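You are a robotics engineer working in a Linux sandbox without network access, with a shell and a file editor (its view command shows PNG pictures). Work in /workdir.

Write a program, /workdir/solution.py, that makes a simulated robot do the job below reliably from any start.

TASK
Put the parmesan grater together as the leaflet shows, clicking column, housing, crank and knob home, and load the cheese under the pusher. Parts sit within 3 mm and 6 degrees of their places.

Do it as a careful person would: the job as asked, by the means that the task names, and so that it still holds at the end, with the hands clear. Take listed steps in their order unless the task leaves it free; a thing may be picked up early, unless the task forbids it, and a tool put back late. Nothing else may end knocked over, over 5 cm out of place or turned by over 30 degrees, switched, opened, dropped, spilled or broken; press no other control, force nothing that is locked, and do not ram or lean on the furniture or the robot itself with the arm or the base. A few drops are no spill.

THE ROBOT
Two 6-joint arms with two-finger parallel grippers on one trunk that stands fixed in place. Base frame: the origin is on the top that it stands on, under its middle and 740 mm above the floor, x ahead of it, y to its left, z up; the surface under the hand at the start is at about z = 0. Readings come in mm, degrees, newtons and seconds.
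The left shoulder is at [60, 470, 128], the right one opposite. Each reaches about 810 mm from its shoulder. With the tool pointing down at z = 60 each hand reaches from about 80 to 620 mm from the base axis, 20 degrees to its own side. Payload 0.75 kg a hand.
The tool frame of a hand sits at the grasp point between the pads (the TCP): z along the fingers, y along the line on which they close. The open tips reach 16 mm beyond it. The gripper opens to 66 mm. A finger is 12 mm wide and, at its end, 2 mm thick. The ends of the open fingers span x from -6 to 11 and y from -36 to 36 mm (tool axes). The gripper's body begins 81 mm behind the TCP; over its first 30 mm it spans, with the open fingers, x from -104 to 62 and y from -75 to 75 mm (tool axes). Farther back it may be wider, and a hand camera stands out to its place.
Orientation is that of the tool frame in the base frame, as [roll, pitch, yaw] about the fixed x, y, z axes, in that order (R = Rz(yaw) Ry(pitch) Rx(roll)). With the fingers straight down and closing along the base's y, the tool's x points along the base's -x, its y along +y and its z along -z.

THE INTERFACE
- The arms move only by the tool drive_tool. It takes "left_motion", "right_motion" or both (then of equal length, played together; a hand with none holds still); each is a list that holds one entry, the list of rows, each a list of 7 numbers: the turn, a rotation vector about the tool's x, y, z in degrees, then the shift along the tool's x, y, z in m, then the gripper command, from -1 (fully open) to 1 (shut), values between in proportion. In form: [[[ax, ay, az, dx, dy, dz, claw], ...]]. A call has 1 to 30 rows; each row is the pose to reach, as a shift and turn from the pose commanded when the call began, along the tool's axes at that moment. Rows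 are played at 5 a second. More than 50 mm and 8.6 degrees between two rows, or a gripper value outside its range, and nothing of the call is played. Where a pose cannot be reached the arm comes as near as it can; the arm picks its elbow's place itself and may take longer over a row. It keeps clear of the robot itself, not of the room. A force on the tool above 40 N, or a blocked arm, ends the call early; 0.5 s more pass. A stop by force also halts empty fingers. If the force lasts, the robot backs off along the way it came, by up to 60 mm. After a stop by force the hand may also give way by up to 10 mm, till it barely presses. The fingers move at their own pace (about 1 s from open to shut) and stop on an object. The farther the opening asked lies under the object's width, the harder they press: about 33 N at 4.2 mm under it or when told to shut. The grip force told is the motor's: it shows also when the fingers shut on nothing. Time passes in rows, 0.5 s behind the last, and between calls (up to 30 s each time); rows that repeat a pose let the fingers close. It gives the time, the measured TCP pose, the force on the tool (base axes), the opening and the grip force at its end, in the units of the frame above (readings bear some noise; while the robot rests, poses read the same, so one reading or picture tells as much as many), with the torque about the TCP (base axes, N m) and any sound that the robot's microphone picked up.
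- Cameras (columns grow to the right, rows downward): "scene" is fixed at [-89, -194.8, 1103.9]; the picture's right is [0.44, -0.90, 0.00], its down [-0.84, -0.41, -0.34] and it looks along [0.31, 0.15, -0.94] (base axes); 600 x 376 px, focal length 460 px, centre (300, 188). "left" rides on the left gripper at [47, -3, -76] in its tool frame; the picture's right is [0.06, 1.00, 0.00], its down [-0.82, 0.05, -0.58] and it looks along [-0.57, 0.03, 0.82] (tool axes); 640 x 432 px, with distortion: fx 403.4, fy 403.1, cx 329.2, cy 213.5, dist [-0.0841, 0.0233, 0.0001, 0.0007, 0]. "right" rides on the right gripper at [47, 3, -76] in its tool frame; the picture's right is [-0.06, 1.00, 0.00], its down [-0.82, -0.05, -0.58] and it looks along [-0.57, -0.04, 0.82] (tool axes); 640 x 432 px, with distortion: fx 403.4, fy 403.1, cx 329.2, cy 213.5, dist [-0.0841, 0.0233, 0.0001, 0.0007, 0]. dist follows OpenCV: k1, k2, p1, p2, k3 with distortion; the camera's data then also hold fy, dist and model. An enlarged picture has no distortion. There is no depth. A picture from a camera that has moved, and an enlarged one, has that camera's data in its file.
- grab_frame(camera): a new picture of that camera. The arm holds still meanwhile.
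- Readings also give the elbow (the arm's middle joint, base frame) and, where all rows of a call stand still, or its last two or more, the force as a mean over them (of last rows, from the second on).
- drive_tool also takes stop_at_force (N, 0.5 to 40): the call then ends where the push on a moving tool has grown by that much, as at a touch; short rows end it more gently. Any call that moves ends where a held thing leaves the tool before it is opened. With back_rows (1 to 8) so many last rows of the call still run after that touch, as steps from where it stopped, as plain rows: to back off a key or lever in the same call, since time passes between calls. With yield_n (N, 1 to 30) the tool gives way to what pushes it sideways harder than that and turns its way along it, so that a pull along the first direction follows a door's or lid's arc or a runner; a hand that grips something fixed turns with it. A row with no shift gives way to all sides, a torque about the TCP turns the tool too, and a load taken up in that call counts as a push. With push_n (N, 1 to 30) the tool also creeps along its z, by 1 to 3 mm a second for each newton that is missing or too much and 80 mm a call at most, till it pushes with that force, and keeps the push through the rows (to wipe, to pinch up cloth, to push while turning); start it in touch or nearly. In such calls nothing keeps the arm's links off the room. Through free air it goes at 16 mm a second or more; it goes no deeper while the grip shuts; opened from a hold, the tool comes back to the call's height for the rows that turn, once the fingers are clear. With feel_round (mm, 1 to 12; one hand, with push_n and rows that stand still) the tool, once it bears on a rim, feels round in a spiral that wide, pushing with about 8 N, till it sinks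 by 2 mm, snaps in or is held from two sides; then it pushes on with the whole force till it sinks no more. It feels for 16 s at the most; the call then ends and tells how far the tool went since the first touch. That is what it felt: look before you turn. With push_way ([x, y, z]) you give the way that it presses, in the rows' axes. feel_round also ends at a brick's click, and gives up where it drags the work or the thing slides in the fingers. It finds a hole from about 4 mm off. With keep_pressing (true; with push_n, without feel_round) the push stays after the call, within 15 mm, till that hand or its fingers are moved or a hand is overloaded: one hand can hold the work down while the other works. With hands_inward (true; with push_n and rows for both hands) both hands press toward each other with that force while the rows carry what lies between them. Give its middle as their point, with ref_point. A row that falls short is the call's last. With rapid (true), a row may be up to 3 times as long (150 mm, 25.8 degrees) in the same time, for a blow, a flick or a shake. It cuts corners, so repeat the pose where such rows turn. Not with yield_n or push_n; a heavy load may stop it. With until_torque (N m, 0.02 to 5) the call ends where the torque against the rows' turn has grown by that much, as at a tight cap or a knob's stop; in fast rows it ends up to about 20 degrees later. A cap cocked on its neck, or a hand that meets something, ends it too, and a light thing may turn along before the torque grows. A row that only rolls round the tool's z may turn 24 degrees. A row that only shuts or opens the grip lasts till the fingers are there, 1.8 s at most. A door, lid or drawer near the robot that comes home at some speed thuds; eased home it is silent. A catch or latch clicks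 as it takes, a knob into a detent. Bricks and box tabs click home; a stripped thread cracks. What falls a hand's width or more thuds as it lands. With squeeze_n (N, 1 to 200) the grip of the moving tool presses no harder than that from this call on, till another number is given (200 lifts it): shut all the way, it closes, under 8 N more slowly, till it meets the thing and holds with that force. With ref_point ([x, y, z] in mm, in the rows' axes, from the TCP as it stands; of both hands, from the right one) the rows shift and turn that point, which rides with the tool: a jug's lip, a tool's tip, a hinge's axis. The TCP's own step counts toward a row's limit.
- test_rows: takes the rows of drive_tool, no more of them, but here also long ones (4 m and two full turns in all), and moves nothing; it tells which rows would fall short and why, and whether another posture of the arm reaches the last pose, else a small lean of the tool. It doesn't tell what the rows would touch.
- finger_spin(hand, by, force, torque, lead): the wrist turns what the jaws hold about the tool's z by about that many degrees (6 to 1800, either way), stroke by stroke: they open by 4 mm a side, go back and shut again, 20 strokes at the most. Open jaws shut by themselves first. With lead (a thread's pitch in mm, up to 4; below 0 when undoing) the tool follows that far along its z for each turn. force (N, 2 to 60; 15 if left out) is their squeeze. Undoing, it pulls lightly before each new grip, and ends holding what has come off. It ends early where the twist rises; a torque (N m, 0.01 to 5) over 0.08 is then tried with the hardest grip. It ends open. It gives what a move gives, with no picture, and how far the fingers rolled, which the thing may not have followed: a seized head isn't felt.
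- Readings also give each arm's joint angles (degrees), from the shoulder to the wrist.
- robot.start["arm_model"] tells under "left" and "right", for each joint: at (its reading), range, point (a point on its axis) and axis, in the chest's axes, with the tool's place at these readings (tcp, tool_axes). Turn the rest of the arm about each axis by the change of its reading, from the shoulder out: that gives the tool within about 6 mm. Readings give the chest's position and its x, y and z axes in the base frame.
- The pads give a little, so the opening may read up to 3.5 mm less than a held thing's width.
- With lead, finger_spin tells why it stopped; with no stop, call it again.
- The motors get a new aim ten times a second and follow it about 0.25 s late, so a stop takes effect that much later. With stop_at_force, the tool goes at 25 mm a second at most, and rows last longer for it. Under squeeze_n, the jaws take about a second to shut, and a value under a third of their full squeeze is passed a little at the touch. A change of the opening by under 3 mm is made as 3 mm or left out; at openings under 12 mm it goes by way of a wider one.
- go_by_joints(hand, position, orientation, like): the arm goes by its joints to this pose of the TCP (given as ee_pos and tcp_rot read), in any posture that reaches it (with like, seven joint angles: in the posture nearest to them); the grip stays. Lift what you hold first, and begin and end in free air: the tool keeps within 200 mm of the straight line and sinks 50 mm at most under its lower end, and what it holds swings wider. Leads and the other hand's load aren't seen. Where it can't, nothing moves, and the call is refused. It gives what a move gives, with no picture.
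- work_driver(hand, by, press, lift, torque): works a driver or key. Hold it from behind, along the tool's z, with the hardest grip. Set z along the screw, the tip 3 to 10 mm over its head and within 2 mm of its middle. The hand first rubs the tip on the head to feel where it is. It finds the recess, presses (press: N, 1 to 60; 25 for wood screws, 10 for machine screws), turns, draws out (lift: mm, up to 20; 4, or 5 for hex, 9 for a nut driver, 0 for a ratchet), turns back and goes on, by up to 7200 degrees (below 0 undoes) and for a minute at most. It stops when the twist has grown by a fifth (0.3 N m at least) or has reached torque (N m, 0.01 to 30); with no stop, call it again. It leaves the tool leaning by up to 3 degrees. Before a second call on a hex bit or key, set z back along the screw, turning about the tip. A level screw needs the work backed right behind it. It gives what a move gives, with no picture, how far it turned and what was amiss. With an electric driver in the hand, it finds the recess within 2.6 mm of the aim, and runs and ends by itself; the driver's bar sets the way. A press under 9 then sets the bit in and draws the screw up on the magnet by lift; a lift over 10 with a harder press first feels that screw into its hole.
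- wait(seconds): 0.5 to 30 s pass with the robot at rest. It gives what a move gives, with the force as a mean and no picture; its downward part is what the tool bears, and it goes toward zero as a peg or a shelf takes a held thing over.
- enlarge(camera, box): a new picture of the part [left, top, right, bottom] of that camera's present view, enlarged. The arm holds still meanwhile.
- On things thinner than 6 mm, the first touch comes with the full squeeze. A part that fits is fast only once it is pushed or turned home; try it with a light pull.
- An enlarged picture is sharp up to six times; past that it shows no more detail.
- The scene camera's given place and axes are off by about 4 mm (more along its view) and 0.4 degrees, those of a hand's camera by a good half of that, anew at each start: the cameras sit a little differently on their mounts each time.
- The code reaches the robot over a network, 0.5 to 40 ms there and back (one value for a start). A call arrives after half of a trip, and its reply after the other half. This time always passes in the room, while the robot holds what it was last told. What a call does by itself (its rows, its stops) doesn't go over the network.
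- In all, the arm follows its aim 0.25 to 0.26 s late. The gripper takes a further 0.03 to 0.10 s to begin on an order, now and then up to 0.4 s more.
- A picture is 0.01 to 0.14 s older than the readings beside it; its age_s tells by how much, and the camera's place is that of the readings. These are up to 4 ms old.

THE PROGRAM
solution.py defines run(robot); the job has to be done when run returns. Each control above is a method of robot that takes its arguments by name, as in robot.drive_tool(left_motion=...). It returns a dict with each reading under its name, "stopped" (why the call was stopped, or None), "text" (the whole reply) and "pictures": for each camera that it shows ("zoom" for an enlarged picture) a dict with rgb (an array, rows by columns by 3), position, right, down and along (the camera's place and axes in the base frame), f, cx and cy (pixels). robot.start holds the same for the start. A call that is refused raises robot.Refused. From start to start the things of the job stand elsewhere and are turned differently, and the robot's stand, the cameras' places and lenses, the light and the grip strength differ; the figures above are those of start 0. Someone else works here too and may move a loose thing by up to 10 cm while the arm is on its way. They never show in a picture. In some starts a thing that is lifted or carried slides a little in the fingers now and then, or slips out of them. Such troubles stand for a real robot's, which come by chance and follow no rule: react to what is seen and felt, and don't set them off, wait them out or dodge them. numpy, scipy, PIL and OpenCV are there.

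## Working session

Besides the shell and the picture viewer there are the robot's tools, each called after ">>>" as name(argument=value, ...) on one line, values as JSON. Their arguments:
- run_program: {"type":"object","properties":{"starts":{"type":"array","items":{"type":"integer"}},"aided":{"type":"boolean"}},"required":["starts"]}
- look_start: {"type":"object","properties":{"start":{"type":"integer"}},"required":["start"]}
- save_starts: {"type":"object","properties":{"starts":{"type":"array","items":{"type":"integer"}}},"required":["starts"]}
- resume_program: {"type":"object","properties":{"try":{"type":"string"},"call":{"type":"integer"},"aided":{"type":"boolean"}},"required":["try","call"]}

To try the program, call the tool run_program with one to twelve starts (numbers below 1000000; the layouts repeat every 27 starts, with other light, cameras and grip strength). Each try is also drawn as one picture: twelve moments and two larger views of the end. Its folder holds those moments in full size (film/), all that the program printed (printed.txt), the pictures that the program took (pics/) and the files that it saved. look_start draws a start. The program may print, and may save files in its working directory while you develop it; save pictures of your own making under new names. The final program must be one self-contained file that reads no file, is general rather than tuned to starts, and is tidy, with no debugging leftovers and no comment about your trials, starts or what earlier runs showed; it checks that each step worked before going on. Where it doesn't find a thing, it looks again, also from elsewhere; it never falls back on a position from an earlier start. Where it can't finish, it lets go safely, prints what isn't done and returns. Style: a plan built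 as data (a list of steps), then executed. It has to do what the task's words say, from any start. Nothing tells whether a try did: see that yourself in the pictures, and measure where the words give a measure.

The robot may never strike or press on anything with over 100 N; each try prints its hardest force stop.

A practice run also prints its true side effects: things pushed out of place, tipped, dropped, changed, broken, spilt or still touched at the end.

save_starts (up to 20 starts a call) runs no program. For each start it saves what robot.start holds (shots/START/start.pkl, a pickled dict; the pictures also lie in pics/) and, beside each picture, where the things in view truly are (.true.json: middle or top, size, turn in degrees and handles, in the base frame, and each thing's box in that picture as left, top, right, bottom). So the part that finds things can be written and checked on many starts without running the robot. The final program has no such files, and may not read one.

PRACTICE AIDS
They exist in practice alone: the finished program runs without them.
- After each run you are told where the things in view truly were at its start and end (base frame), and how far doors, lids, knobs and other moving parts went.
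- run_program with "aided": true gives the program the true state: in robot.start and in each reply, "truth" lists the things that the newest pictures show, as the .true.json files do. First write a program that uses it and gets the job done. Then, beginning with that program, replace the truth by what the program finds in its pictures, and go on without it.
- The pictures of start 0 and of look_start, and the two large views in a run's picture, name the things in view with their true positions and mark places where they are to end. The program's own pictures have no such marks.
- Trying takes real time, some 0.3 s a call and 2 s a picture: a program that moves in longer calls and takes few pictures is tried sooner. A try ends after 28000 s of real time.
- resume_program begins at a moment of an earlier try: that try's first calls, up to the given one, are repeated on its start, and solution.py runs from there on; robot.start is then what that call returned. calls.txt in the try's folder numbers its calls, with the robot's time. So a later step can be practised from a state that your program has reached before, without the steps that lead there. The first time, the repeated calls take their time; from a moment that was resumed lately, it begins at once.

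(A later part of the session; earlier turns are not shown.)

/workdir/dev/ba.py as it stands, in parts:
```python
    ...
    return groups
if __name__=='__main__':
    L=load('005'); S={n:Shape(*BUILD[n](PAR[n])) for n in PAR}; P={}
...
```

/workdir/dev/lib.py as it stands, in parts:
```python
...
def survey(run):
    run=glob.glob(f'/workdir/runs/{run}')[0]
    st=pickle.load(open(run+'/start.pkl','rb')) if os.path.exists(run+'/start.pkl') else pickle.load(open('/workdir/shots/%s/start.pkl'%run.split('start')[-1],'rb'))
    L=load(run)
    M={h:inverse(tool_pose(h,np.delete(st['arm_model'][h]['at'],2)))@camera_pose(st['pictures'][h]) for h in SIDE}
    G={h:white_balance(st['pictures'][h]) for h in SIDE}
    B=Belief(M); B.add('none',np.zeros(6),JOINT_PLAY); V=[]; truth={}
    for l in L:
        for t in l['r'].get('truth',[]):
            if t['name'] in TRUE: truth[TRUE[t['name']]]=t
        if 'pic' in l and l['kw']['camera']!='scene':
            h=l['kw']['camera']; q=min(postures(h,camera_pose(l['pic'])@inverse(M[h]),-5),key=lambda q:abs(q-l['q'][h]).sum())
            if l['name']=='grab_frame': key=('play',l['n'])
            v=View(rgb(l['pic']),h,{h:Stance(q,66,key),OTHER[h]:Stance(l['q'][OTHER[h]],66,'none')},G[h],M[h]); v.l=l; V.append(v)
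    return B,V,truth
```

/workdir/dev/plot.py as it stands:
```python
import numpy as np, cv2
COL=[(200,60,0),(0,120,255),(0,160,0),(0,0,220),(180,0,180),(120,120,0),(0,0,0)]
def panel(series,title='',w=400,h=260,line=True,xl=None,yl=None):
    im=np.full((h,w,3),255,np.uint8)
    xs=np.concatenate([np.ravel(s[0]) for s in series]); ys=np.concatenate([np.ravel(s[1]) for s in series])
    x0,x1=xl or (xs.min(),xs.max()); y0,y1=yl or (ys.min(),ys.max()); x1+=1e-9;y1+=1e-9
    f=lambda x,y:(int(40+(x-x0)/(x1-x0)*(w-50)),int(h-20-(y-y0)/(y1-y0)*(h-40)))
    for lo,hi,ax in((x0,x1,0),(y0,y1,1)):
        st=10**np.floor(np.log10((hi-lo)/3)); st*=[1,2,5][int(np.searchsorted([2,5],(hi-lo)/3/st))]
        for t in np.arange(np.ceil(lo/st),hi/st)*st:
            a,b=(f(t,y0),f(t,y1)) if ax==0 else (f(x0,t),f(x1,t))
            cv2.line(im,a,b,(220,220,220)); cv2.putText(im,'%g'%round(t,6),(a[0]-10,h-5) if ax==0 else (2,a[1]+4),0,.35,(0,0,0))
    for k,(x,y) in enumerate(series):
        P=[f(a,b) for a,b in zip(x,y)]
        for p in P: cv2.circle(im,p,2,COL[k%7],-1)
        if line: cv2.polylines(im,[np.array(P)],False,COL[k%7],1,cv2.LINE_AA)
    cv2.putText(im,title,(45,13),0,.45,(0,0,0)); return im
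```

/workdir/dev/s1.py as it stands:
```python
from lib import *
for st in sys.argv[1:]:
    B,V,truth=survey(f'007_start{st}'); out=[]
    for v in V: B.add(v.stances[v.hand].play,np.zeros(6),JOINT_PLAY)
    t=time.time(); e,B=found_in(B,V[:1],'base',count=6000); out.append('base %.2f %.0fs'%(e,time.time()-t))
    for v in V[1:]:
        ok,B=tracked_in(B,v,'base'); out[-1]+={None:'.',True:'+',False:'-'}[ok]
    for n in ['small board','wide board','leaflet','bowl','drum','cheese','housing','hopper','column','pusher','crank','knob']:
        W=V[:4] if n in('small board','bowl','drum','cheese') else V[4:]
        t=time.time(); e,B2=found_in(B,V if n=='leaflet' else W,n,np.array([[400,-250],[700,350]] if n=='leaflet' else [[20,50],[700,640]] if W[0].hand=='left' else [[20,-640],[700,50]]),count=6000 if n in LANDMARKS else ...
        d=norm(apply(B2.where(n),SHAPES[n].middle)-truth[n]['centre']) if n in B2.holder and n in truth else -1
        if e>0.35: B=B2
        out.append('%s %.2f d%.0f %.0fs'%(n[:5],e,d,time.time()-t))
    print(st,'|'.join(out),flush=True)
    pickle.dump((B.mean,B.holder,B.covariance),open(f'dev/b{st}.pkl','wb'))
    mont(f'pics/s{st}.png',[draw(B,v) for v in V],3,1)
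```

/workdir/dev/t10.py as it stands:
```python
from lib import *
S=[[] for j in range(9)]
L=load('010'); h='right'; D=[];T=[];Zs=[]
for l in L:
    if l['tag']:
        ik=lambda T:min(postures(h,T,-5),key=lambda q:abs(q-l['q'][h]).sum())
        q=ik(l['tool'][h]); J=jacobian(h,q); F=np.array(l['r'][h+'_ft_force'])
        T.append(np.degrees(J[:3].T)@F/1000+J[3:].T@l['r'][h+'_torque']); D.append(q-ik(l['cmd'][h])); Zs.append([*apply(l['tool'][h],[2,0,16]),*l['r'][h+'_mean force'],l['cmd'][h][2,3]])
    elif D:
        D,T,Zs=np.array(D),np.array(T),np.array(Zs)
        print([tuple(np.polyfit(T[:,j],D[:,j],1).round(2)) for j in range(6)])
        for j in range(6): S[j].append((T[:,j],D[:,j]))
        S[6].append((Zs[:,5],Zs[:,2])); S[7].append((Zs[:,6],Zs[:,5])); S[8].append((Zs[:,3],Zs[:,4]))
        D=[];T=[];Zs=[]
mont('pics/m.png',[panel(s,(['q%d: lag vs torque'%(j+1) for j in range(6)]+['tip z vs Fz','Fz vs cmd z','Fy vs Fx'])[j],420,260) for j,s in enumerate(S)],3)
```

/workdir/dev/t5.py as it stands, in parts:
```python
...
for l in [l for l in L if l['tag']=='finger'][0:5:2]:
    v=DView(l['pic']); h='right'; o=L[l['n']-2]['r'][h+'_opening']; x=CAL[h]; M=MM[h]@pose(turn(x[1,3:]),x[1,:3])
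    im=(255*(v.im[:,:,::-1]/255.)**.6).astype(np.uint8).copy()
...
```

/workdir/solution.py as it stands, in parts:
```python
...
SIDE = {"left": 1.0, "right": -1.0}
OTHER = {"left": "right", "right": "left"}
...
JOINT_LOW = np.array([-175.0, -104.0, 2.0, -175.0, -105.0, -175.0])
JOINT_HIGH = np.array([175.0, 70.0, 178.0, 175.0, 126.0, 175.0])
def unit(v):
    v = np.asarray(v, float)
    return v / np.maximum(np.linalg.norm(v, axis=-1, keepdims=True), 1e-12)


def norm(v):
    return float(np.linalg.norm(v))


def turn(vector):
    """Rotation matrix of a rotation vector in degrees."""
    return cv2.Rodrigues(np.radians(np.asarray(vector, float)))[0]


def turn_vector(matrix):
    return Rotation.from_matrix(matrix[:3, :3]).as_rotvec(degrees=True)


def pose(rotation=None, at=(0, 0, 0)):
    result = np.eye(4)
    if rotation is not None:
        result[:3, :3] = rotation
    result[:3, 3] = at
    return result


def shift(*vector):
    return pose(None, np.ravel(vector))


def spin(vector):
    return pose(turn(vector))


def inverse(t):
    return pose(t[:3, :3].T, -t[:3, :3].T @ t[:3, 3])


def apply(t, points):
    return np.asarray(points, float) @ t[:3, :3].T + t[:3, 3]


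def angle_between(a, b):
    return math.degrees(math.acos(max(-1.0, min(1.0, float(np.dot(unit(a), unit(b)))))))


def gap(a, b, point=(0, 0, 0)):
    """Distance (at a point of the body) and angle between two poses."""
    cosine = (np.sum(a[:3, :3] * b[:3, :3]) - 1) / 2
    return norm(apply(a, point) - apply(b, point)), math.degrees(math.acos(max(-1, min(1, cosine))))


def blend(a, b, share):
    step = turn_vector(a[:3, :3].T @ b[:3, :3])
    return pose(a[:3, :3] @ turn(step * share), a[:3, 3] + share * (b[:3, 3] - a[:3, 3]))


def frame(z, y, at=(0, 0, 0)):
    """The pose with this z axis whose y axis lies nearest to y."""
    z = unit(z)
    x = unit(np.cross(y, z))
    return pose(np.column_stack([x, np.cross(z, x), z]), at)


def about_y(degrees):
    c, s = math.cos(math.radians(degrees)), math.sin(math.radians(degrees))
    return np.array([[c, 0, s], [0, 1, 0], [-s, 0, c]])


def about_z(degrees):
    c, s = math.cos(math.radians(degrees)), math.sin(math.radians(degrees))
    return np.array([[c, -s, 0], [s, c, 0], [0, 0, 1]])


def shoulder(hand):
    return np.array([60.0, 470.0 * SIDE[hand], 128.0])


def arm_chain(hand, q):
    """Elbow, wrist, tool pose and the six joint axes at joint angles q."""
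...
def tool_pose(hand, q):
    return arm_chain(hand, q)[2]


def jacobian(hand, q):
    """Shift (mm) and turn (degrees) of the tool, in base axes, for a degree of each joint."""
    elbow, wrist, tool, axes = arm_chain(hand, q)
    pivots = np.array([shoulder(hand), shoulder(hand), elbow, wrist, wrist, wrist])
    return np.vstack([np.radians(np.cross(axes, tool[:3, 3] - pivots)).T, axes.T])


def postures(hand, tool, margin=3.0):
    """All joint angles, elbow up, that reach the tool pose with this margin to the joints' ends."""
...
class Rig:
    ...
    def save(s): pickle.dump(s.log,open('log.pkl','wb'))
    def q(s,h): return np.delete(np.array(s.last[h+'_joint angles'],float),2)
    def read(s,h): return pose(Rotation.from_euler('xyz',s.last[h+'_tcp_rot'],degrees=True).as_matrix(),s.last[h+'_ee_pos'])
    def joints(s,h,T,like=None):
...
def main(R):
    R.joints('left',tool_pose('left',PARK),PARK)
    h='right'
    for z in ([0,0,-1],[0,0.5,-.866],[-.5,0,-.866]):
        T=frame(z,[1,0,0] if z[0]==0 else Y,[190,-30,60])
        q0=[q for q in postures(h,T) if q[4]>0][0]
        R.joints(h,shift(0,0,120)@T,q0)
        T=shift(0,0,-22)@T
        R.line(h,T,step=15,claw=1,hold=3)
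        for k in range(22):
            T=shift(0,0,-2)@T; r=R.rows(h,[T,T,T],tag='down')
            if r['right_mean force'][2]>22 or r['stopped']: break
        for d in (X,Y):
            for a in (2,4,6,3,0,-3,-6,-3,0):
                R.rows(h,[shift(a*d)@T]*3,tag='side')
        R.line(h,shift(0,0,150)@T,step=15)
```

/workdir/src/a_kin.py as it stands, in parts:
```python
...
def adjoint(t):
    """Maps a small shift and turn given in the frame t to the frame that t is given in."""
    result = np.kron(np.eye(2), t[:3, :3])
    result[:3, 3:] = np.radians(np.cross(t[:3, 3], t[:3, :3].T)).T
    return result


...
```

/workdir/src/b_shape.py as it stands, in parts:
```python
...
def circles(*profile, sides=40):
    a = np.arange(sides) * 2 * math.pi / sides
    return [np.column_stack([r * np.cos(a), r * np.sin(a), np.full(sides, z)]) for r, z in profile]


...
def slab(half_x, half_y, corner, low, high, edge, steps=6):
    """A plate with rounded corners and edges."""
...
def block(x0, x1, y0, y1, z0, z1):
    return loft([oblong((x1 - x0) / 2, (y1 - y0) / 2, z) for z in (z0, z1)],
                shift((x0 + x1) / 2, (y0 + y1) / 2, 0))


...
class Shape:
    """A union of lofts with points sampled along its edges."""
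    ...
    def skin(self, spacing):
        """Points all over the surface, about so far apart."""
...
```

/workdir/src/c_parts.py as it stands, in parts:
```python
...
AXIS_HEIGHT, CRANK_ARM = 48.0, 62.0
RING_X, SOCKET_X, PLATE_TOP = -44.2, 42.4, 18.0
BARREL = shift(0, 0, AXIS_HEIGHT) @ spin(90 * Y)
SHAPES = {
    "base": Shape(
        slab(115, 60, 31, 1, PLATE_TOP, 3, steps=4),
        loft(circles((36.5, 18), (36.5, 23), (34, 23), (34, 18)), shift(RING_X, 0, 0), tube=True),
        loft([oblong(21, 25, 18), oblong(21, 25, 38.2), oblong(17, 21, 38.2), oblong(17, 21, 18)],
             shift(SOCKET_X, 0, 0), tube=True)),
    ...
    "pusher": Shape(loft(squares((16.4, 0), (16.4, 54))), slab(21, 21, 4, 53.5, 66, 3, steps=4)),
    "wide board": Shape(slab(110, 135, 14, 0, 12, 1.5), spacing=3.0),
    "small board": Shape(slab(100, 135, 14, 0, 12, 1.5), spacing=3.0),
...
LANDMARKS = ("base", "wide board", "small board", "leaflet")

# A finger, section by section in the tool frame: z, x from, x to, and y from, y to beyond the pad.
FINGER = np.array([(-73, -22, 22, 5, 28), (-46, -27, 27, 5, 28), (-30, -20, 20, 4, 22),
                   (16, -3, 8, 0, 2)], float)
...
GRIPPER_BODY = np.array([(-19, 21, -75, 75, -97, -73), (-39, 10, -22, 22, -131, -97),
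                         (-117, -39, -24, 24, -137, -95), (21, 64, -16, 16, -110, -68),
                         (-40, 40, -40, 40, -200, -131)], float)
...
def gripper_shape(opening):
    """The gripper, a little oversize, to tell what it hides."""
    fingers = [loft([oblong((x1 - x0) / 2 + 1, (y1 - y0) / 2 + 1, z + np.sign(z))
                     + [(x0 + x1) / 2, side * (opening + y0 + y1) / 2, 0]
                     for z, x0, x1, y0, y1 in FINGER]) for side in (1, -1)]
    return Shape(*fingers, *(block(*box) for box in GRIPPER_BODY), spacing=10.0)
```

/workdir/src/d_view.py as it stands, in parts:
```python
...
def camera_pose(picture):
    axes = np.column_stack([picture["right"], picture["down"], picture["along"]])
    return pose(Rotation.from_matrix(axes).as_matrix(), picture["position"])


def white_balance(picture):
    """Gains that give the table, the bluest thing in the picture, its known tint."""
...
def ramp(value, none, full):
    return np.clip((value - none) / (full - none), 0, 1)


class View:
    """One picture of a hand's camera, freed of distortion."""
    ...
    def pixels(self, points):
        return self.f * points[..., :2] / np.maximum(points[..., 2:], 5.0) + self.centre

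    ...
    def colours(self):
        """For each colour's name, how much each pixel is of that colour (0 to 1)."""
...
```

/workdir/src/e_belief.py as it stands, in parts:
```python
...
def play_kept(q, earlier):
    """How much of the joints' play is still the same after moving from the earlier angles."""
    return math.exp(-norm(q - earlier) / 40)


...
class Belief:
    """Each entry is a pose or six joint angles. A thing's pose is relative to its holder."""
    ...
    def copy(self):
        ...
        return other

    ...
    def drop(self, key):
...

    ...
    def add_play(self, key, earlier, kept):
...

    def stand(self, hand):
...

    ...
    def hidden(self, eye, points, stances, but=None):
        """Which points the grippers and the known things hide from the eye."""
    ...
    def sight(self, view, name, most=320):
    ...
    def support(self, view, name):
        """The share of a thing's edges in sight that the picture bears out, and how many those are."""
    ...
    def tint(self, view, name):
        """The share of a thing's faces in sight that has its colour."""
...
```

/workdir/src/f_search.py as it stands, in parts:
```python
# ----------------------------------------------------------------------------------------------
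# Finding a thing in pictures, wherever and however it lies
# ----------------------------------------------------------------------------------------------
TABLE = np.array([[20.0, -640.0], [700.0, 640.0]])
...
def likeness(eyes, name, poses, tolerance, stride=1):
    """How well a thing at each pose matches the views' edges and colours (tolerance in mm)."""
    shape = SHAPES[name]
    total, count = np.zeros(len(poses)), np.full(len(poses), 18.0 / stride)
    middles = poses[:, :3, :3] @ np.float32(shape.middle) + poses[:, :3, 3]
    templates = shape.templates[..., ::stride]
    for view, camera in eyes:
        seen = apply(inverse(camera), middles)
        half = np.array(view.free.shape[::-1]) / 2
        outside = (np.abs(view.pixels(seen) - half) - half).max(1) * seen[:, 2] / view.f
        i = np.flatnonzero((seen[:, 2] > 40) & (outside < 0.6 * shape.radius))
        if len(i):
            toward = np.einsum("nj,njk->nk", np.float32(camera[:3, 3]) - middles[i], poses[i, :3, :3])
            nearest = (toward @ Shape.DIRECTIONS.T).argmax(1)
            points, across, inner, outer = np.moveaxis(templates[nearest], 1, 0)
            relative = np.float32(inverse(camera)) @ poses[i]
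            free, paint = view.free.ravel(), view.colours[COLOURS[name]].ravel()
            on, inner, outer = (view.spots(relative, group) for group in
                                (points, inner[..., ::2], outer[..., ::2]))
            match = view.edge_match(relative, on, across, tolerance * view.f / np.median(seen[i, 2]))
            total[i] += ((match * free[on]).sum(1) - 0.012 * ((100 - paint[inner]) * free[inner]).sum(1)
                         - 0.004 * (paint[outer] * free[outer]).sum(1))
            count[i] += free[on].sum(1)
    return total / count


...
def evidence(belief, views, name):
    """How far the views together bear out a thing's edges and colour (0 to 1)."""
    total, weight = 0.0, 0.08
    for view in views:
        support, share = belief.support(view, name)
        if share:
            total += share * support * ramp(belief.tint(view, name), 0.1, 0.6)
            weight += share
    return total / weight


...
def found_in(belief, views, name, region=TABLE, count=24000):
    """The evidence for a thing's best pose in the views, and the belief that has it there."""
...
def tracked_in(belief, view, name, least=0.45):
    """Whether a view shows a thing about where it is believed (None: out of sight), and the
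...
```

>>> run_program(starts=[0], aided=true)

```text
start 0: the program ran to its end; ended at 146 s after 116 calls; force stops 0; side effects: none; picture: runs/010_start0/film.png
truly, at the start (base frame, mm): grater base middle [341.0, -35.0, 19.0], turned -86.0 degrees; cheese bowl middle [371.0, 247.0, 35.0], turned -81.0 degrees; grating drum middle [206.0, 243.0, 46.0], turned -64.0 degrees; grater hopper middle [455.0, -412.0, 24.0], turned 76.0 degrees; parmesan chunk middle [345.0, 341.0, 28.0], turned -147.0 degrees; cheese pusher middle [299.0, -361.0, 45.0], turned -85.0 degrees; grater column middle [228.0, -266.0, 53.0], turned -172.0 degrees; grater housing middle [349.0, -221.0, 71.0], turned 58.0 degrees; grater crank middle [225.0, -393.0, 26.0], turned 135.0 degrees; grater knob middle [344.0, -317.0, 29.0], turned 9.0 degrees; small parts board middle [296.0, 261.0, 13.0], turned -81.0 degrees; wide parts board middle [336.0, -295.0, 12.0], turned -86.0 degrees; leaflet middle [606.0, -32.0, 133.0], turned -90.0 degrees; roasting pan middle [550.0, 375.0, 12.0], turned -90.0 degrees
truly, at the end (base frame, mm): grater base middle [341.0, -35.0, 19.0], turned -86.0 degrees; cheese bowl middle [371.0, 247.0, 35.0], turned -81.0 degrees; grating drum middle [206.0, 243.0, 46.0], turned -64.0 degrees; grater hopper middle [455.0, -412.0, 24.0], turned 76.0 degrees; parmesan chunk middle [345.0, 341.0, 28.0], turned -147.0 degrees; cheese pusher middle [299.0, -361.0, 45.0], turned -85.0 degrees; grater column middle [228.0, -266.0, 53.0], turned -172.0 degrees; grater housing middle [349.0, -221.0, 71.0], turned 58.0 degrees; orange t-shirt middle [282.0, 536.0, 32.0], its own corners (two of the hem, then the upper outer ends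) [[361.0, 540.0, 1.0], [289.0, 532.0, 1.0], [233.0, 634.0, 1.0], [337.0, 459.0, 1.0]], the middle of its top edge [198.0, 559.0, 5.0], 20% lying open; wide parts board middle [336.0, -295.0, 12.0], turned -86.0 degrees; small parts board middle [296.0, 261.0, 13.0], turned -81.0 degrees; roasting pan middle [550.0, 375.0, 12.0], turned -90.0 degrees; leaflet middle [606.0, -32.0, 133.0], turned -90.0 degrees
```

```bash
cd /workdir && rm -f pics/m.png; python dev/t10.py
```

```text
[(0.43, -0.06), (0.2, 0.48), (0.16, 0.51), (0.09, 0.05), (0.42, 0.09), (2.31, -0.04)]
[(0.42, 0.08), (0.24, 0.65), (0.23, 0.35), (-0.17, -0.36), (0.24, 0.5), (3.85, 0.34)]
[(0.3, -0.04), (0.22, 0.83), (0.19, 0.12), (0.87, -0.36), (0.43, 0.37), (2.93, 0.15)]
```

View /workdir/pics/m.png

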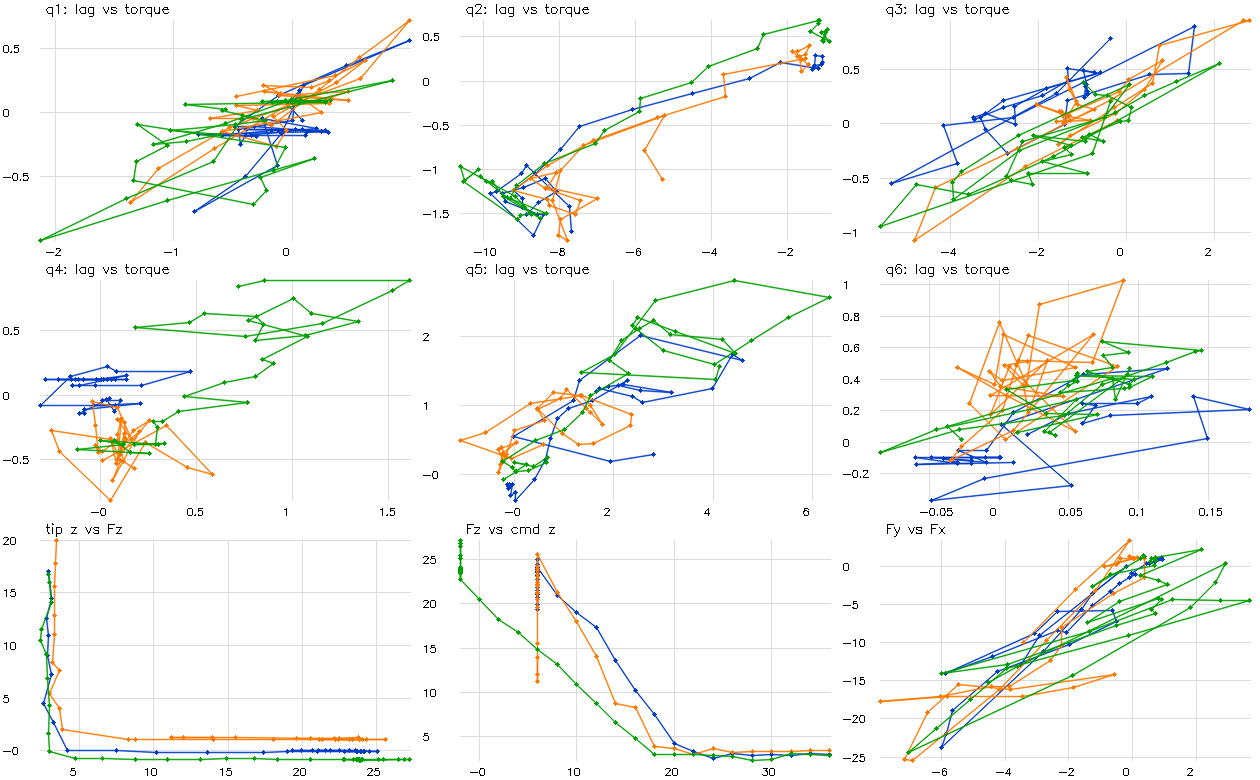

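```bash
cd /workdir && python - <<'EOF'
s=open('src/c_parts.py').read()
s=s.replace('''# A finger, section by section''','''# Where the leaflet puts each part, in the base's frame.
HOUSING = shift(SOCKET_X, 0, 84)
PLACES = {
    "base": np.eye(4), "bowl": shift(RING_X, 0, PLATE_TOP), "column": shift(SOCKET_X, 0, PLATE_TOP),
    "housing": HOUSING, "drum": HOUSING @ BARREL @ shift(0, 0, 48) @ spin(180 * Y),
    "crank": HOUSING @ BARREL @ shift(0, 0, 35), "knob": HOUSING @ BARREL @ shift(CRANK_ARM, 0, 44),
    "hopper": HOUSING @ shift(0, 0, 104), "cheese": HOUSING @ shift(0, 0, 71),
    "pusher": HOUSING @ shift(0, 0, 102)}

# The turns that leave a part as it is.
ROUND = 24
FOLDS = {"base": 1, "bowl": ROUND, "column": 2, "housing": 1, "drum": ROUND, "crank": 1,
         "knob": ROUND, "hopper": 4, "cheese": 4, "pusher": 4}
TWINS = {name: [spin(360 * k / folds * Z) for k in range(folds)] for name, folds in FOLDS.items()}
TWINS["cheese"] = [shift(0, 0, 15.5) @ pose(matrix) @ shift(0, 0, -15.5)
                   for matrix in Rotation.create_group("O").as_matrix()]


def twin_nearest(name, where, reference):
    """Of the poses that are the same for this part, the one turned most like the reference."""
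    if FOLDS[name] == ROUND:
        return frame(where[:3, 2], reference[:3, 1], where[:3, 3])
    return min((where @ twin for twin in TWINS[name]), key=lambda t: gap(t, reference)[1])


# Where a part can be pinched: the point between the pads, the line they close on, the width.
PINCHES = {
    "bowl": [((45.0, 0, 37), side * unit([1, 0, -0.2]), 3) for side in (1, -1)],
    "column": [((0, 0, z), line, width) for z in (55, 42) for line, width in ((X, 30), (Y, 38))],
    "housing": [((0, 0, 101), line, 41) for line in (X, -X, Y, -Y)],
    "drum": [((0, 0, 95), Y, 52)],
    "crank": [((0, 0, 14.5), side * about_z(a) @ Y, 26) for side in (1, -1) for a in (-40, 0, 40)],
    "knob": [((0, 0, 24), Y, 24)],
    "hopper": [((0, 0, 29), Y, 60)],
    "cheese": [((0, 0, 28.5), Y, 31)],
    "pusher": [((0, 0, 58), Y, 42)],
}

# The middle of the pads, in the tool frame.
PAD = np.array([2.0, 0.0, 7.0])
# A finger, section by section''')
s=s.replace('''Shape(slab(110, 135, 14, 0, 12, 1.5), spacing=3.0)''','''Shape(slab(110, 135, 14, 0, 12, 1.5), block(-65, -45, 63, 89, 12, 23), spacing=3.0)''')
open('src/c_parts.py','w').write(s)
s=open('src/f_search.py').read()
s=s.replace("np.full(len(poses), 18.0 / stride)","np.full(len(poses), 40.0 / stride)")
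s=s.replace("total, weight = 0.0, 0.08","total, weight = 0.0, 0.3")
open('src/f_search.py','w').write(s)
EOF
cat > src/g_room.py <<'EOF'


# ----------------------------------------------------------------------------------------------
# Room to move: clearances, routes and grasps
# ----------------------------------------------------------------------------------------------
WALL_X, FAR = 705.0, 40.0
# The robot's mast and the arms' feet, as spheres: x, y, z, radius.
ROBOT_FEET = np.array(
    [(0, 0, z, 55) for z in range(0, 800, 30)]
    + [(*shoulder(hand)[:2], z, 60) for hand in SIDE for z in (20, 50, 80, 110, 140)]
    + [(*point + shoulder(hand) * [1, 1, 0], 20) for hand in SIDE for point in circles((85, 0))[0]])


def box_distances(points, boxes):
    outside = np.maximum(boxes[:, None, 0::2] - points, points - boxes[:, None, 1::2])
    return (np.linalg.norm(np.maximum(outside, 0), axis=2) + np.minimum(outside.max(2), 0)).min(0)


def gripper_distances(points, opening):
    """From points in the tool frame to the fingers, or to the body with 5 mm to spare."""
    x0, x1, y0, y1 = (np.interp(points[:, 2], FINGER[:, 0], column) for column in FINGER.T[1:])
    x, y, z = points[:, 0], np.abs(points[:, 1]) - opening / 2, points[:, 2]
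    outside = np.maximum([x0 - x, y0 - y, FINGER[0, 0] - z], [x - x1, y - y1, z - FINGER[-1, 0]])
    fingers = np.linalg.norm(np.maximum(outside, 0), axis=0) + np.minimum(outside.max(0), 0)
    return np.minimum(fingers, box_distances(points, GRIPPER_BODY) - 5)


def link_distances(points, start, end):
    share = np.clip((points - start) @ (end - start) / norm(end - start) ** 2, 0, 1)
    return np.linalg.norm(points - start - share[:, None] * (end - start), axis=1)


def joint_travel(a, b):
    """About how far, in mm, some point of the hand goes between two postures."""
    return norm((a - b) * [8, 8, 7, 3.5, 3.5, 2])


@lru_cache(maxsize=None)
def grasps(name):
    """Each way to hold a part: the tool's pose in the part's frame, the width, the tilt."""
    result = []
    for (centre, line, width), tilt in itertools.product(PINCHES[name], range(-165, 181, 15)):
        way = turn(tilt * line) @ (line[2] * line - Z)
        tool = frame(way, line, centre) @ shift(-PAD)
        if gripper_distances(apply(inverse(tool), SHAPES[name].skin(2.5)), width + 2).min() > -0.5:
            result.append((tool, width, abs(tilt)))
    return result


def gape(width):
    """The opening with which the fingers come to a part and leave it."""
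    return min(66.0, width + 16.0)


class Room:
    """What one arm must keep clear of, as it is believed to be now."""

    def __init__(self, belief, stances, hand, clutter, without=()):
        self.hand, self.stand = hand, belief.stand(hand)
        self.offsets = belief.mean[hand, "offsets"]
        self.boards = [(inverse(belief.where(name)), SHAPES[name].corners.max(0))
                       for name in belief.holder if "board" in name]
        self.wall = WALL_X if "leaflet" in belief.holder else 530.0
        self.lowest = 0.0 if clutter is not None else 120.0
        self.load = None
        other = OTHER[hand]
        elbow, wrist, _, _ = arm_chain(other, stances[other].q + belief.mean[other, "offsets"])
        gripper = gripper_shape(round(stances[other].opening)).skin(8.0)
        groups = [(ROBOT_FEET[:, :3], ROBOT_FEET[:, 3]),
                  (np.linspace(shoulder(other), elbow, 10), 55), (np.linspace(elbow, wrist, 10), 50),
                  (apply(belief.where(other, stances), gripper), 8)]
        if clutter is not None:
            groups.append((clutter, 5))
        for name, holder in belief.holder.items():
            if holder == hand:
                self.load = belief.mean[name], SHAPES[name].corners
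            elif name not in without:
                points = apply(belief.where(name, stances),
                               SHAPES[name].skin(5.0 if name in LANDMARKS else 2.5))
                groups.append((points[points[:, 2] > 13] if name in LANDMARKS else points, 0))
        self.points = np.vstack([points for points, _ in groups])
        self.radii = np.concatenate([np.broadcast_to(r, len(points)) for points, r in groups])
        cells = np.round(self.points / 24)
        _, first, self.cell_of = np.unique(cells @ [1, 1e3, 1e6], True, True)
        self.cells, self.cell_radii = 24 * cells[first], np.zeros(len(first))
        np.maximum.at(self.cell_radii, self.cell_of,
                      self.radii + np.linalg.norm(self.points - 24 * cells, axis=1))

    def floor(self, points, margin=2.0):
        """The height of the table or board under each point."""
        heights = np.full(len(points), self.lowest)
        for into, half in self.boards:
            over = np.all(np.abs(apply(into, points)[:, :2]) < half[:2] + margin, 1)
            heights[over] = max(self.lowest, 12.0)
        return heights

    def joints(self, tool):
        """The joint readings that bring the tool to a pose, or None."""
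        for q in postures(self.hand, inverse(self.stand) @ tool, -6):
            q = q - self.offsets
            if q[4] > 12 and np.all((q > JOINT_LOW + 2) & (q < JOINT_HIGH - 2)):
                return q
        return None

    def clearance(self, q, opening, loaded=True):
        """The least distance of the arm and its load from anything, up to FAR."""
        elbow, wrist, tool, _ = arm_chain(self.hand, q + self.offsets)
        tool = self.stand @ tool
        into, load = inverse(tool), self.load if loaded else None

        def distances(points):
            local = apply(into, points)
            result = gripper_distances(local, opening)
            if load:
                box = np.column_stack([load[1].min(0), load[1].max(0)]).reshape(1, 6)
                result = np.minimum(result, box_distances(apply(inverse(load[0]), local), box))
            return result

        def with_forearm(points):
            return np.minimum(distances(points), link_distances(points, elbow, wrist) - 45)

        corners = gripper_shape(round(opening)).corners
        corners = apply(tool, np.vstack([corners, apply(*load)]) if load else corners)
        least = min(FAR, (corners[:, 2] + 1 - self.floor(corners)).min(), wrist[2] - 55,
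                    self.wall - corners[:, 0].max(),
                    distances(np.linspace(shoulder(self.hand), elbow, 8)).min() - 45)
        near = (with_forearm(self.cells) - self.cell_radii < least)[self.cell_of]
        if near.any():
            least = min(least, (with_forearm(self.points[near]) - self.radii[near]).min())
        return least

    def route(self, start, goal, opening):
        """Postures from start to goal with clear ways between them, as low as can be; or None."""
        ends = [(q, self.clearance(q, opening) - 1.5) for q in (start, goal)]

        def clear(a, b):
            shares = np.linspace(0, 1, 2 + int(joint_travel(a, b) / 18))
            for q in a + RANDOM.permutation(shares)[:, None] * (b - a):
                needed = min(22, *(room + 0.12 * joint_travel(q, end) for end, room in ends))
                if self.clearance(q, opening) < needed:
                    return False
            return True

        def raised(q, height, scatter):
            tool = self.stand @ tool_pose(self.hand, q + self.offsets)
            above = self.joints(shift(height * Z) @ tool)
            above = q - [0, height / 8, 0, 0, 0, 0] if above is None else above
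            return np.clip(above + scatter * RANDOM.normal(size=6) * [1, 1, 1, 2, 2, 3],
                           [-60, -50, 25, -150, 15, -170], [150, 65, 150, 150, 122, 170])

        if clear(start, goal):
            return [goal]
        for attempt in range(300):
            heights = RANDOM.uniform(0.1, 1, 2) * min(40 + 6 * attempt, 330)
            path = [raised(q, height, np.clip((attempt - 30) / 8, 0, 14))
                    for q, height in zip((start, goal), heights)]
            if clear(*path) and clear(start, path[0]) and clear(path[1], goal):
                return path + [goal]
        return None

    def strain(self, tools):
        """The postures for tool poses and how awkward they are (infinite: out of reach)."""
        qs = []
        for tool in tools:
            qs.append(self.joints(tool))
            if qs[-1] is None or np.abs(qs[-1] - qs[0]).max() > 45:
                return qs, math.inf
        qs = np.array(qs)
        spare = np.minimum(qs - JOINT_LOW, JOINT_HIGH - qs).min()
        return qs, (3 * ramp(spare, 15, 3) ** 2 + 3 * ramp(qs[:, 4].min(), 40, 12) ** 2
                    + 3 * ramp(qs[:, 2].min(), 48, 22) ** 2 + ramp(abs(qs[0, 3]), 50, 150))

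    def cost(self, tools, opening, limit=math.inf):
        """How awkward and how tight it is to pass through tool poses (infinite: impossible)."""
        qs, cost = self.strain(tools)
        least = FAR
        for q in qs:
            if cost >= limit or least < 1:
                return math.inf
            least = min(least, self.clearance(q, opening, loaded=False))
        return cost + 5 / least if least >= 1 else math.inf

    def best_hold(self, name, where, grasp, way_out, limit=math.inf):
        """The cost and the tool pose of the best of the like ways to apply a grasp to a part."""
        best = limit, None
        for twin in TWINS[name]:
            tool = where @ twin @ grasp[0]
            lean = 0.8 * (1 + tool[2, 2]) + 2 * tool[2, 1] ** 2
            if tool[2, 2] < 0.05 and lean < best[0]:
                tools = [tool, tool @ shift(0, 0, -20), tool @ shift(0, 0, -45),
                         shift(way_out / 2) @ tool, shift(way_out) @ tool]
                cost = lean + self.cost(tools, gape(grasp[1]), best[0] - lean)
                best = min(best, (cost, tool), key=lambda item: item[0])
        return best if best[1] is not None else (math.inf, None)
EOF
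cat > src/h_arms.py <<'EOF'


# ----------------------------------------------------------------------------------------------
# Driving the soft arms
# ----------------------------------------------------------------------------------------------
FRICTION = np.array([0.27, 0.45, 0.27, 0.08, 0.08, 0.2])  # degrees that a joint trails its command
COMPLIANCE = np.array([0.45, 0.23, 0.2, 0.8, 0.55, 3.0])  # degrees that it yields to a newton metre
OPEN = 66.0


class Mishap(Exception):
    """A step did not go as meant."""


def yielding(hand, q, force, point, joints=6):
    """How far the first so many joints yield to a force at a point (both in base axes)."""
    elbow, wrist, _, axes = arm_chain(hand, q)
    pivots = np.array([shoulder(hand), shoulder(hand), elbow, wrist, wrist, wrist])
    torques = np.sum(np.cross(point - pivots, force) * axes, 1) / 1000
    return COMPLIANCE * torques * (np.arange(6) < joints)


def sag(hand, q):
    elbow, wrist, tool, _ = arm_chain(hand, q)
    return sum(yielding(hand, q, -weight * Z, point, joints) for weight, point, joints in
               ((4.3, elbow, 2), (2.4, wrist, 3), (5.5, apply(tool, [0, 0, -115]), 6)))


class Arms:
    """Moves the arms and keeps track of their readings, commands and play."""

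    def __init__(self, robot):
        self.robot, self.reading, self.clicks = robot, robot.start, 0
        self.mounts = {
            hand: inverse(tool_pose(hand, np.delete(robot.start["arm_model"][hand]["at"], 2)))
            @ camera_pose(robot.start["pictures"][hand]) for hand in SIDE}
        self.belief, self.views, self.serial = Belief(self.mounts), [], itertools.count()
        self.stances = {hand: Stance(self.read_joints(hand), OPEN, next(self.serial))
                        for hand in SIDE}
        for stance in self.stances.values():
            self.belief.add(stance.play, np.zeros(6), JOINT_PLAY)
        self.aim = dict.fromkeys(SIDE)
        self.jaws = dict.fromkeys(SIDE, OPEN)
        self.trim = {hand: np.zeros(6) for hand in SIDE}
        self.clutter = None

    def read_joints(self, hand):
        turned = Rotation.from_euler("xyz", self.reading[hand + "_tcp_rot"], degrees=True)
        coarse = np.delete(np.array(self.reading[hand + "_joint angles"], float), 2)
        wanted, got = pose(turned.as_matrix(), self.reading[hand + "_ee_pos"]), tool_pose(hand, coarse)
        miss = np.r_[wanted[:3, 3] - got[:3, 3], turn_vector(wanted[:3, :3] @ got[:3, :3].T)]
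        moves = jacobian(hand, coarse)
        return coarse + np.linalg.solve(moves.T @ moves + 0.3 * np.eye(6), moves.T @ miss)

    def note(self, reply):
        self.reading = reply
        self.clicks += "click" in reply["text"].lower()
        self.stances = dict(self.stances)
        for hand, earlier in self.stances.items():
            now = Stance(self.read_joints(hand), reply[hand + "_opening"], next(self.serial))
            self.belief.add_play(now.play, earlier.play, play_kept(now.q, earlier.q))
            self.stances[hand] = now
        moments = [self.stances] + [view.stances for view in self.views]
        needed = {stance.play for moment in moments for stance in moment.values()}
        for key in [key for key in self.belief.mean if isinstance(key, int) and key not in needed]:
            self.belief.drop(key)

    def where(self, name):
        return self.belief.where(name, self.stances)

    def held(self, hand):
        return next((name for name, holder in self.belief.holder.items() if holder == hand), None)

    def room(self, hand, without=()):
        return Room(self.belief, self.stances, hand, self.clutter, without)

    def joints(self, hand, tool):
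        """The joint readings near the present ones that truly bring the tool to a pose."""
        now, _, play = self.stances[hand]
        errors = self.belief.mean[hand, "offsets"] + self.belief.mean[play]
        for q in postures(hand, inverse(self.belief.stand(hand)) @ tool, -8):
            q = q - errors
            if np.abs(q - now).max() < 80 and np.all((q > JOINT_LOW) & (q < JOINT_HIGH)):
                return q
        raise Mishap(f"the {hand} arm does not reach")

    def anchor(self, hand):
        """Commands the present posture outright, so that later rows have a known beginning."""
        q = self.stances[hand].q - sag(hand, self.stances[hand].q)
        tool = tool_pose(hand, q)
        try:
            self.note(self.robot.go_by_joints(
                hand=hand, position=tool[:3, 3].tolist(), like=np.insert(q, 2, 0).tolist(),
                orientation=Rotation.from_matrix(tool[:3, :3]).as_euler("xyz", True).tolist()))
            self.aim[hand] = q
        except self.robot.Refused:
            self.aim[hand] = self.stances[hand].q

    def drive(self, commands, **options):
        """Plays rows of joint commands, given for one hand or for both."""
        for first in range(0, max(map(len, commands.values())), 30):
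            motions = {}
            for hand, qs in commands.items():
                if self.aim[hand] is None:
                    self.anchor(hand)
                back, qs = inverse(tool_pose(hand, self.aim[hand])), qs[first:first + 30]
                steps = [back @ tool_pose(hand, q) for q in qs]
                motions[hand + "_motion"] = [[np.r_[turn_vector(step), step[:3, 3] / 1000, 1
                                                    - 2 * self.jaws[hand] / OPEN].tolist()
                                              for step in steps]]
            try:
                self.note(self.robot.drive_tool(**motions, **options))
            except self.robot.Refused as refusal:
                raise Mishap(f"a move was refused: {refusal}") from None
            for hand, qs in commands.items():
                self.aim[hand] = None if self.reading["stopped"] else qs[:first + 30][-1]
            if self.reading["stopped"]:
                raise Mishap(f"a move was stopped: {self.reading['stopped']}")

    def follow(self, hand, path, speed):
        """Goes through postures, easing in and out, at up to so many mm a row."""
        if self.aim[hand] is None:
            self.anchor(hand)
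        path = np.array([self.stances[hand].q, *path])
        ends = np.cumsum([0] + [joint_travel(a, b) + 1e-6 for a, b in zip(path, path[1:])])
        self.trim[hand] *= play_kept(path[0], path[-1])
        for count in itertools.count(max(1, int(ends[-1] / speed / 3))):
            share = np.linspace(0, 1, count + 1)
            share -= 0.5 * np.sin(2 * math.pi * share) / (2 * math.pi)
            qs = np.column_stack([np.interp(share * ends[-1], ends, joint) for joint in path.T])
            commands = [q - sag(hand, q) + self.trim[hand] + FRICTION * np.tanh((q - before) / 0.1)
                        for before, q in zip(qs, qs[1:])]
            steps, rows = ([gap(a, b) for a, b in itertools.pairwise(tool_pose(hand, q) for q in line)]
                           for line in (qs, [self.aim[hand], *commands]))
            if max(steps)[0] < speed and np.all(np.max(rows, 0) < [49, 8.4]):
                return self.drive({hand: commands})

    def travel(self, hand, goal):
        """Goes to a posture, round whatever is in the way."""
        path = self.room(hand).route(self.stances[hand].q, goal, self.stances[hand].opening)
        if path is None:
            raise Mishap(f"no clear way for the {hand} arm")
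        self.follow(hand, path, 32 if self.held(hand) else 45)
        if np.abs(self.stances[hand].q - goal).max() > 4:
            self.aim[hand] = None
            raise Mishap(f"the {hand} arm fell short")

    def slide(self, hand, goal, speed=14):
        """Moves the tool in a straight line."""
        start = self.where(hand)
        self.follow(hand, [self.joints(hand, blend(start, goal, share))
                           for share in np.linspace(0, 1, 7)[1:]], speed)

    def miss(self, hand, goal, tip):
        """The shift of a frame riding on the tool, and the turn, that lack to a goal of the tool."""
        rest = inverse(self.where(hand) @ tip) @ goal @ tip
        return np.r_[rest[:3, 3], turn_vector(rest)]

    def wrist_step(self, hand, miss, tip, slack):
        """The move of the wrist, which sticks less than the arm does, that best makes up a miss."""
        q = self.stances[hand].q
        tool = tool_pose(hand, q)
        moves = (adjoint(inverse(tool @ tip) @ shift(tool[:3, 3])) @ jacobian(hand, q))[:, 3:]
        return np.r_[0, 0, 0, np.linalg.lstsq(moves / slack[:, None], miss / slack, rcond=None)[0]]

    def settle(self, hand, goal, tip, slack, tries=8):
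        """Corrects the tool until it is at its goal, within the slack for a frame riding on it."""
        for attempt in range(tries):
            miss, q = self.miss(hand, goal, tip), self.stances[hand].q
            if np.all(np.abs(miss) < slack):
                break
            whole, step = self.joints(hand, goal) - q, self.wrist_step(hand, miss, tip, slack)
            rest = inverse(tool_pose(hand, q + step) @ tip) @ tool_pose(hand, q + whole) @ tip
            if np.any(np.abs(np.r_[rest[:3, 3], turn_vector(rest)]) > 0.7 * slack):
                step = whole * (np.abs(whole) > [0.08, 0.08, 0.08, 0, 0, 0])
            tension = np.clip(self.aim[hand] + sag(hand, q) - self.trim[hand] - q, -FRICTION, FRICTION)
            take_up = (FRICTION * np.sign(step) - tension) * ramp(np.abs(step), 0.03, 0.15)
            self.drive({hand: np.linspace(self.aim[hand], self.aim[hand] + 0.85 * step
                                          + 0.8 * take_up, 3)[1:]})
        q = self.stances[hand].q
        tension = self.aim[hand] + sag(hand, q) - self.trim[hand] - q
        self.trim[hand] += tension - np.clip(tension, -FRICTION, FRICTION)

    def set_jaws(self, hand, opening, squeeze=200):
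        if self.aim[hand] is None:
            self.anchor(hand)
        self.jaws[hand] = opening
        self.drive({hand: [self.aim[hand]] * 3}, squeeze_n=squeeze)
EOF
cat > src/i_looks.py <<'EOF'


# ----------------------------------------------------------------------------------------------
# Looking about with the hands' cameras
# ----------------------------------------------------------------------------------------------
SPOTS = np.array([(x, y, 25.0) for x in range(60, 680, 25) for y in range(-600, 601, 25)])
# The stretch of table that each hand looks over first.
PATCHES = {"left": np.array([[110.0, 30.0], [540.0, 520.0]]),
           "right": np.array([[70.0, -470.0], [620.0, 30.0]])}
SURE, LIKELY = 0.55, 0.42


def within(points, region):
    return np.all((points[..., :2] >= region[0]) & (points[..., :2] <= region[1]), -1)


def around(point, reach):
    return np.clip([point[:2] - reach, point[:2] + reach], *TABLE)


class Eyes(Arms):
    """Chooses where to look from, and keeps the belief in step with the pictures."""

    def __init__(self, robot):
        super().__init__(robot)
        pictures = robot.start["pictures"]
        self.gains = {hand: white_balance(pictures[hand]) for hand in SIDE}
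        self.lenses = {hand: self.view_of(pictures[hand], hand) for hand in SIDE}
        self.openings = {hand: cv2.erode(lens.free, np.ones((25, 25))).ravel()
                         for hand, lens in self.lenses.items()}

    def view_of(self, picture, hand):
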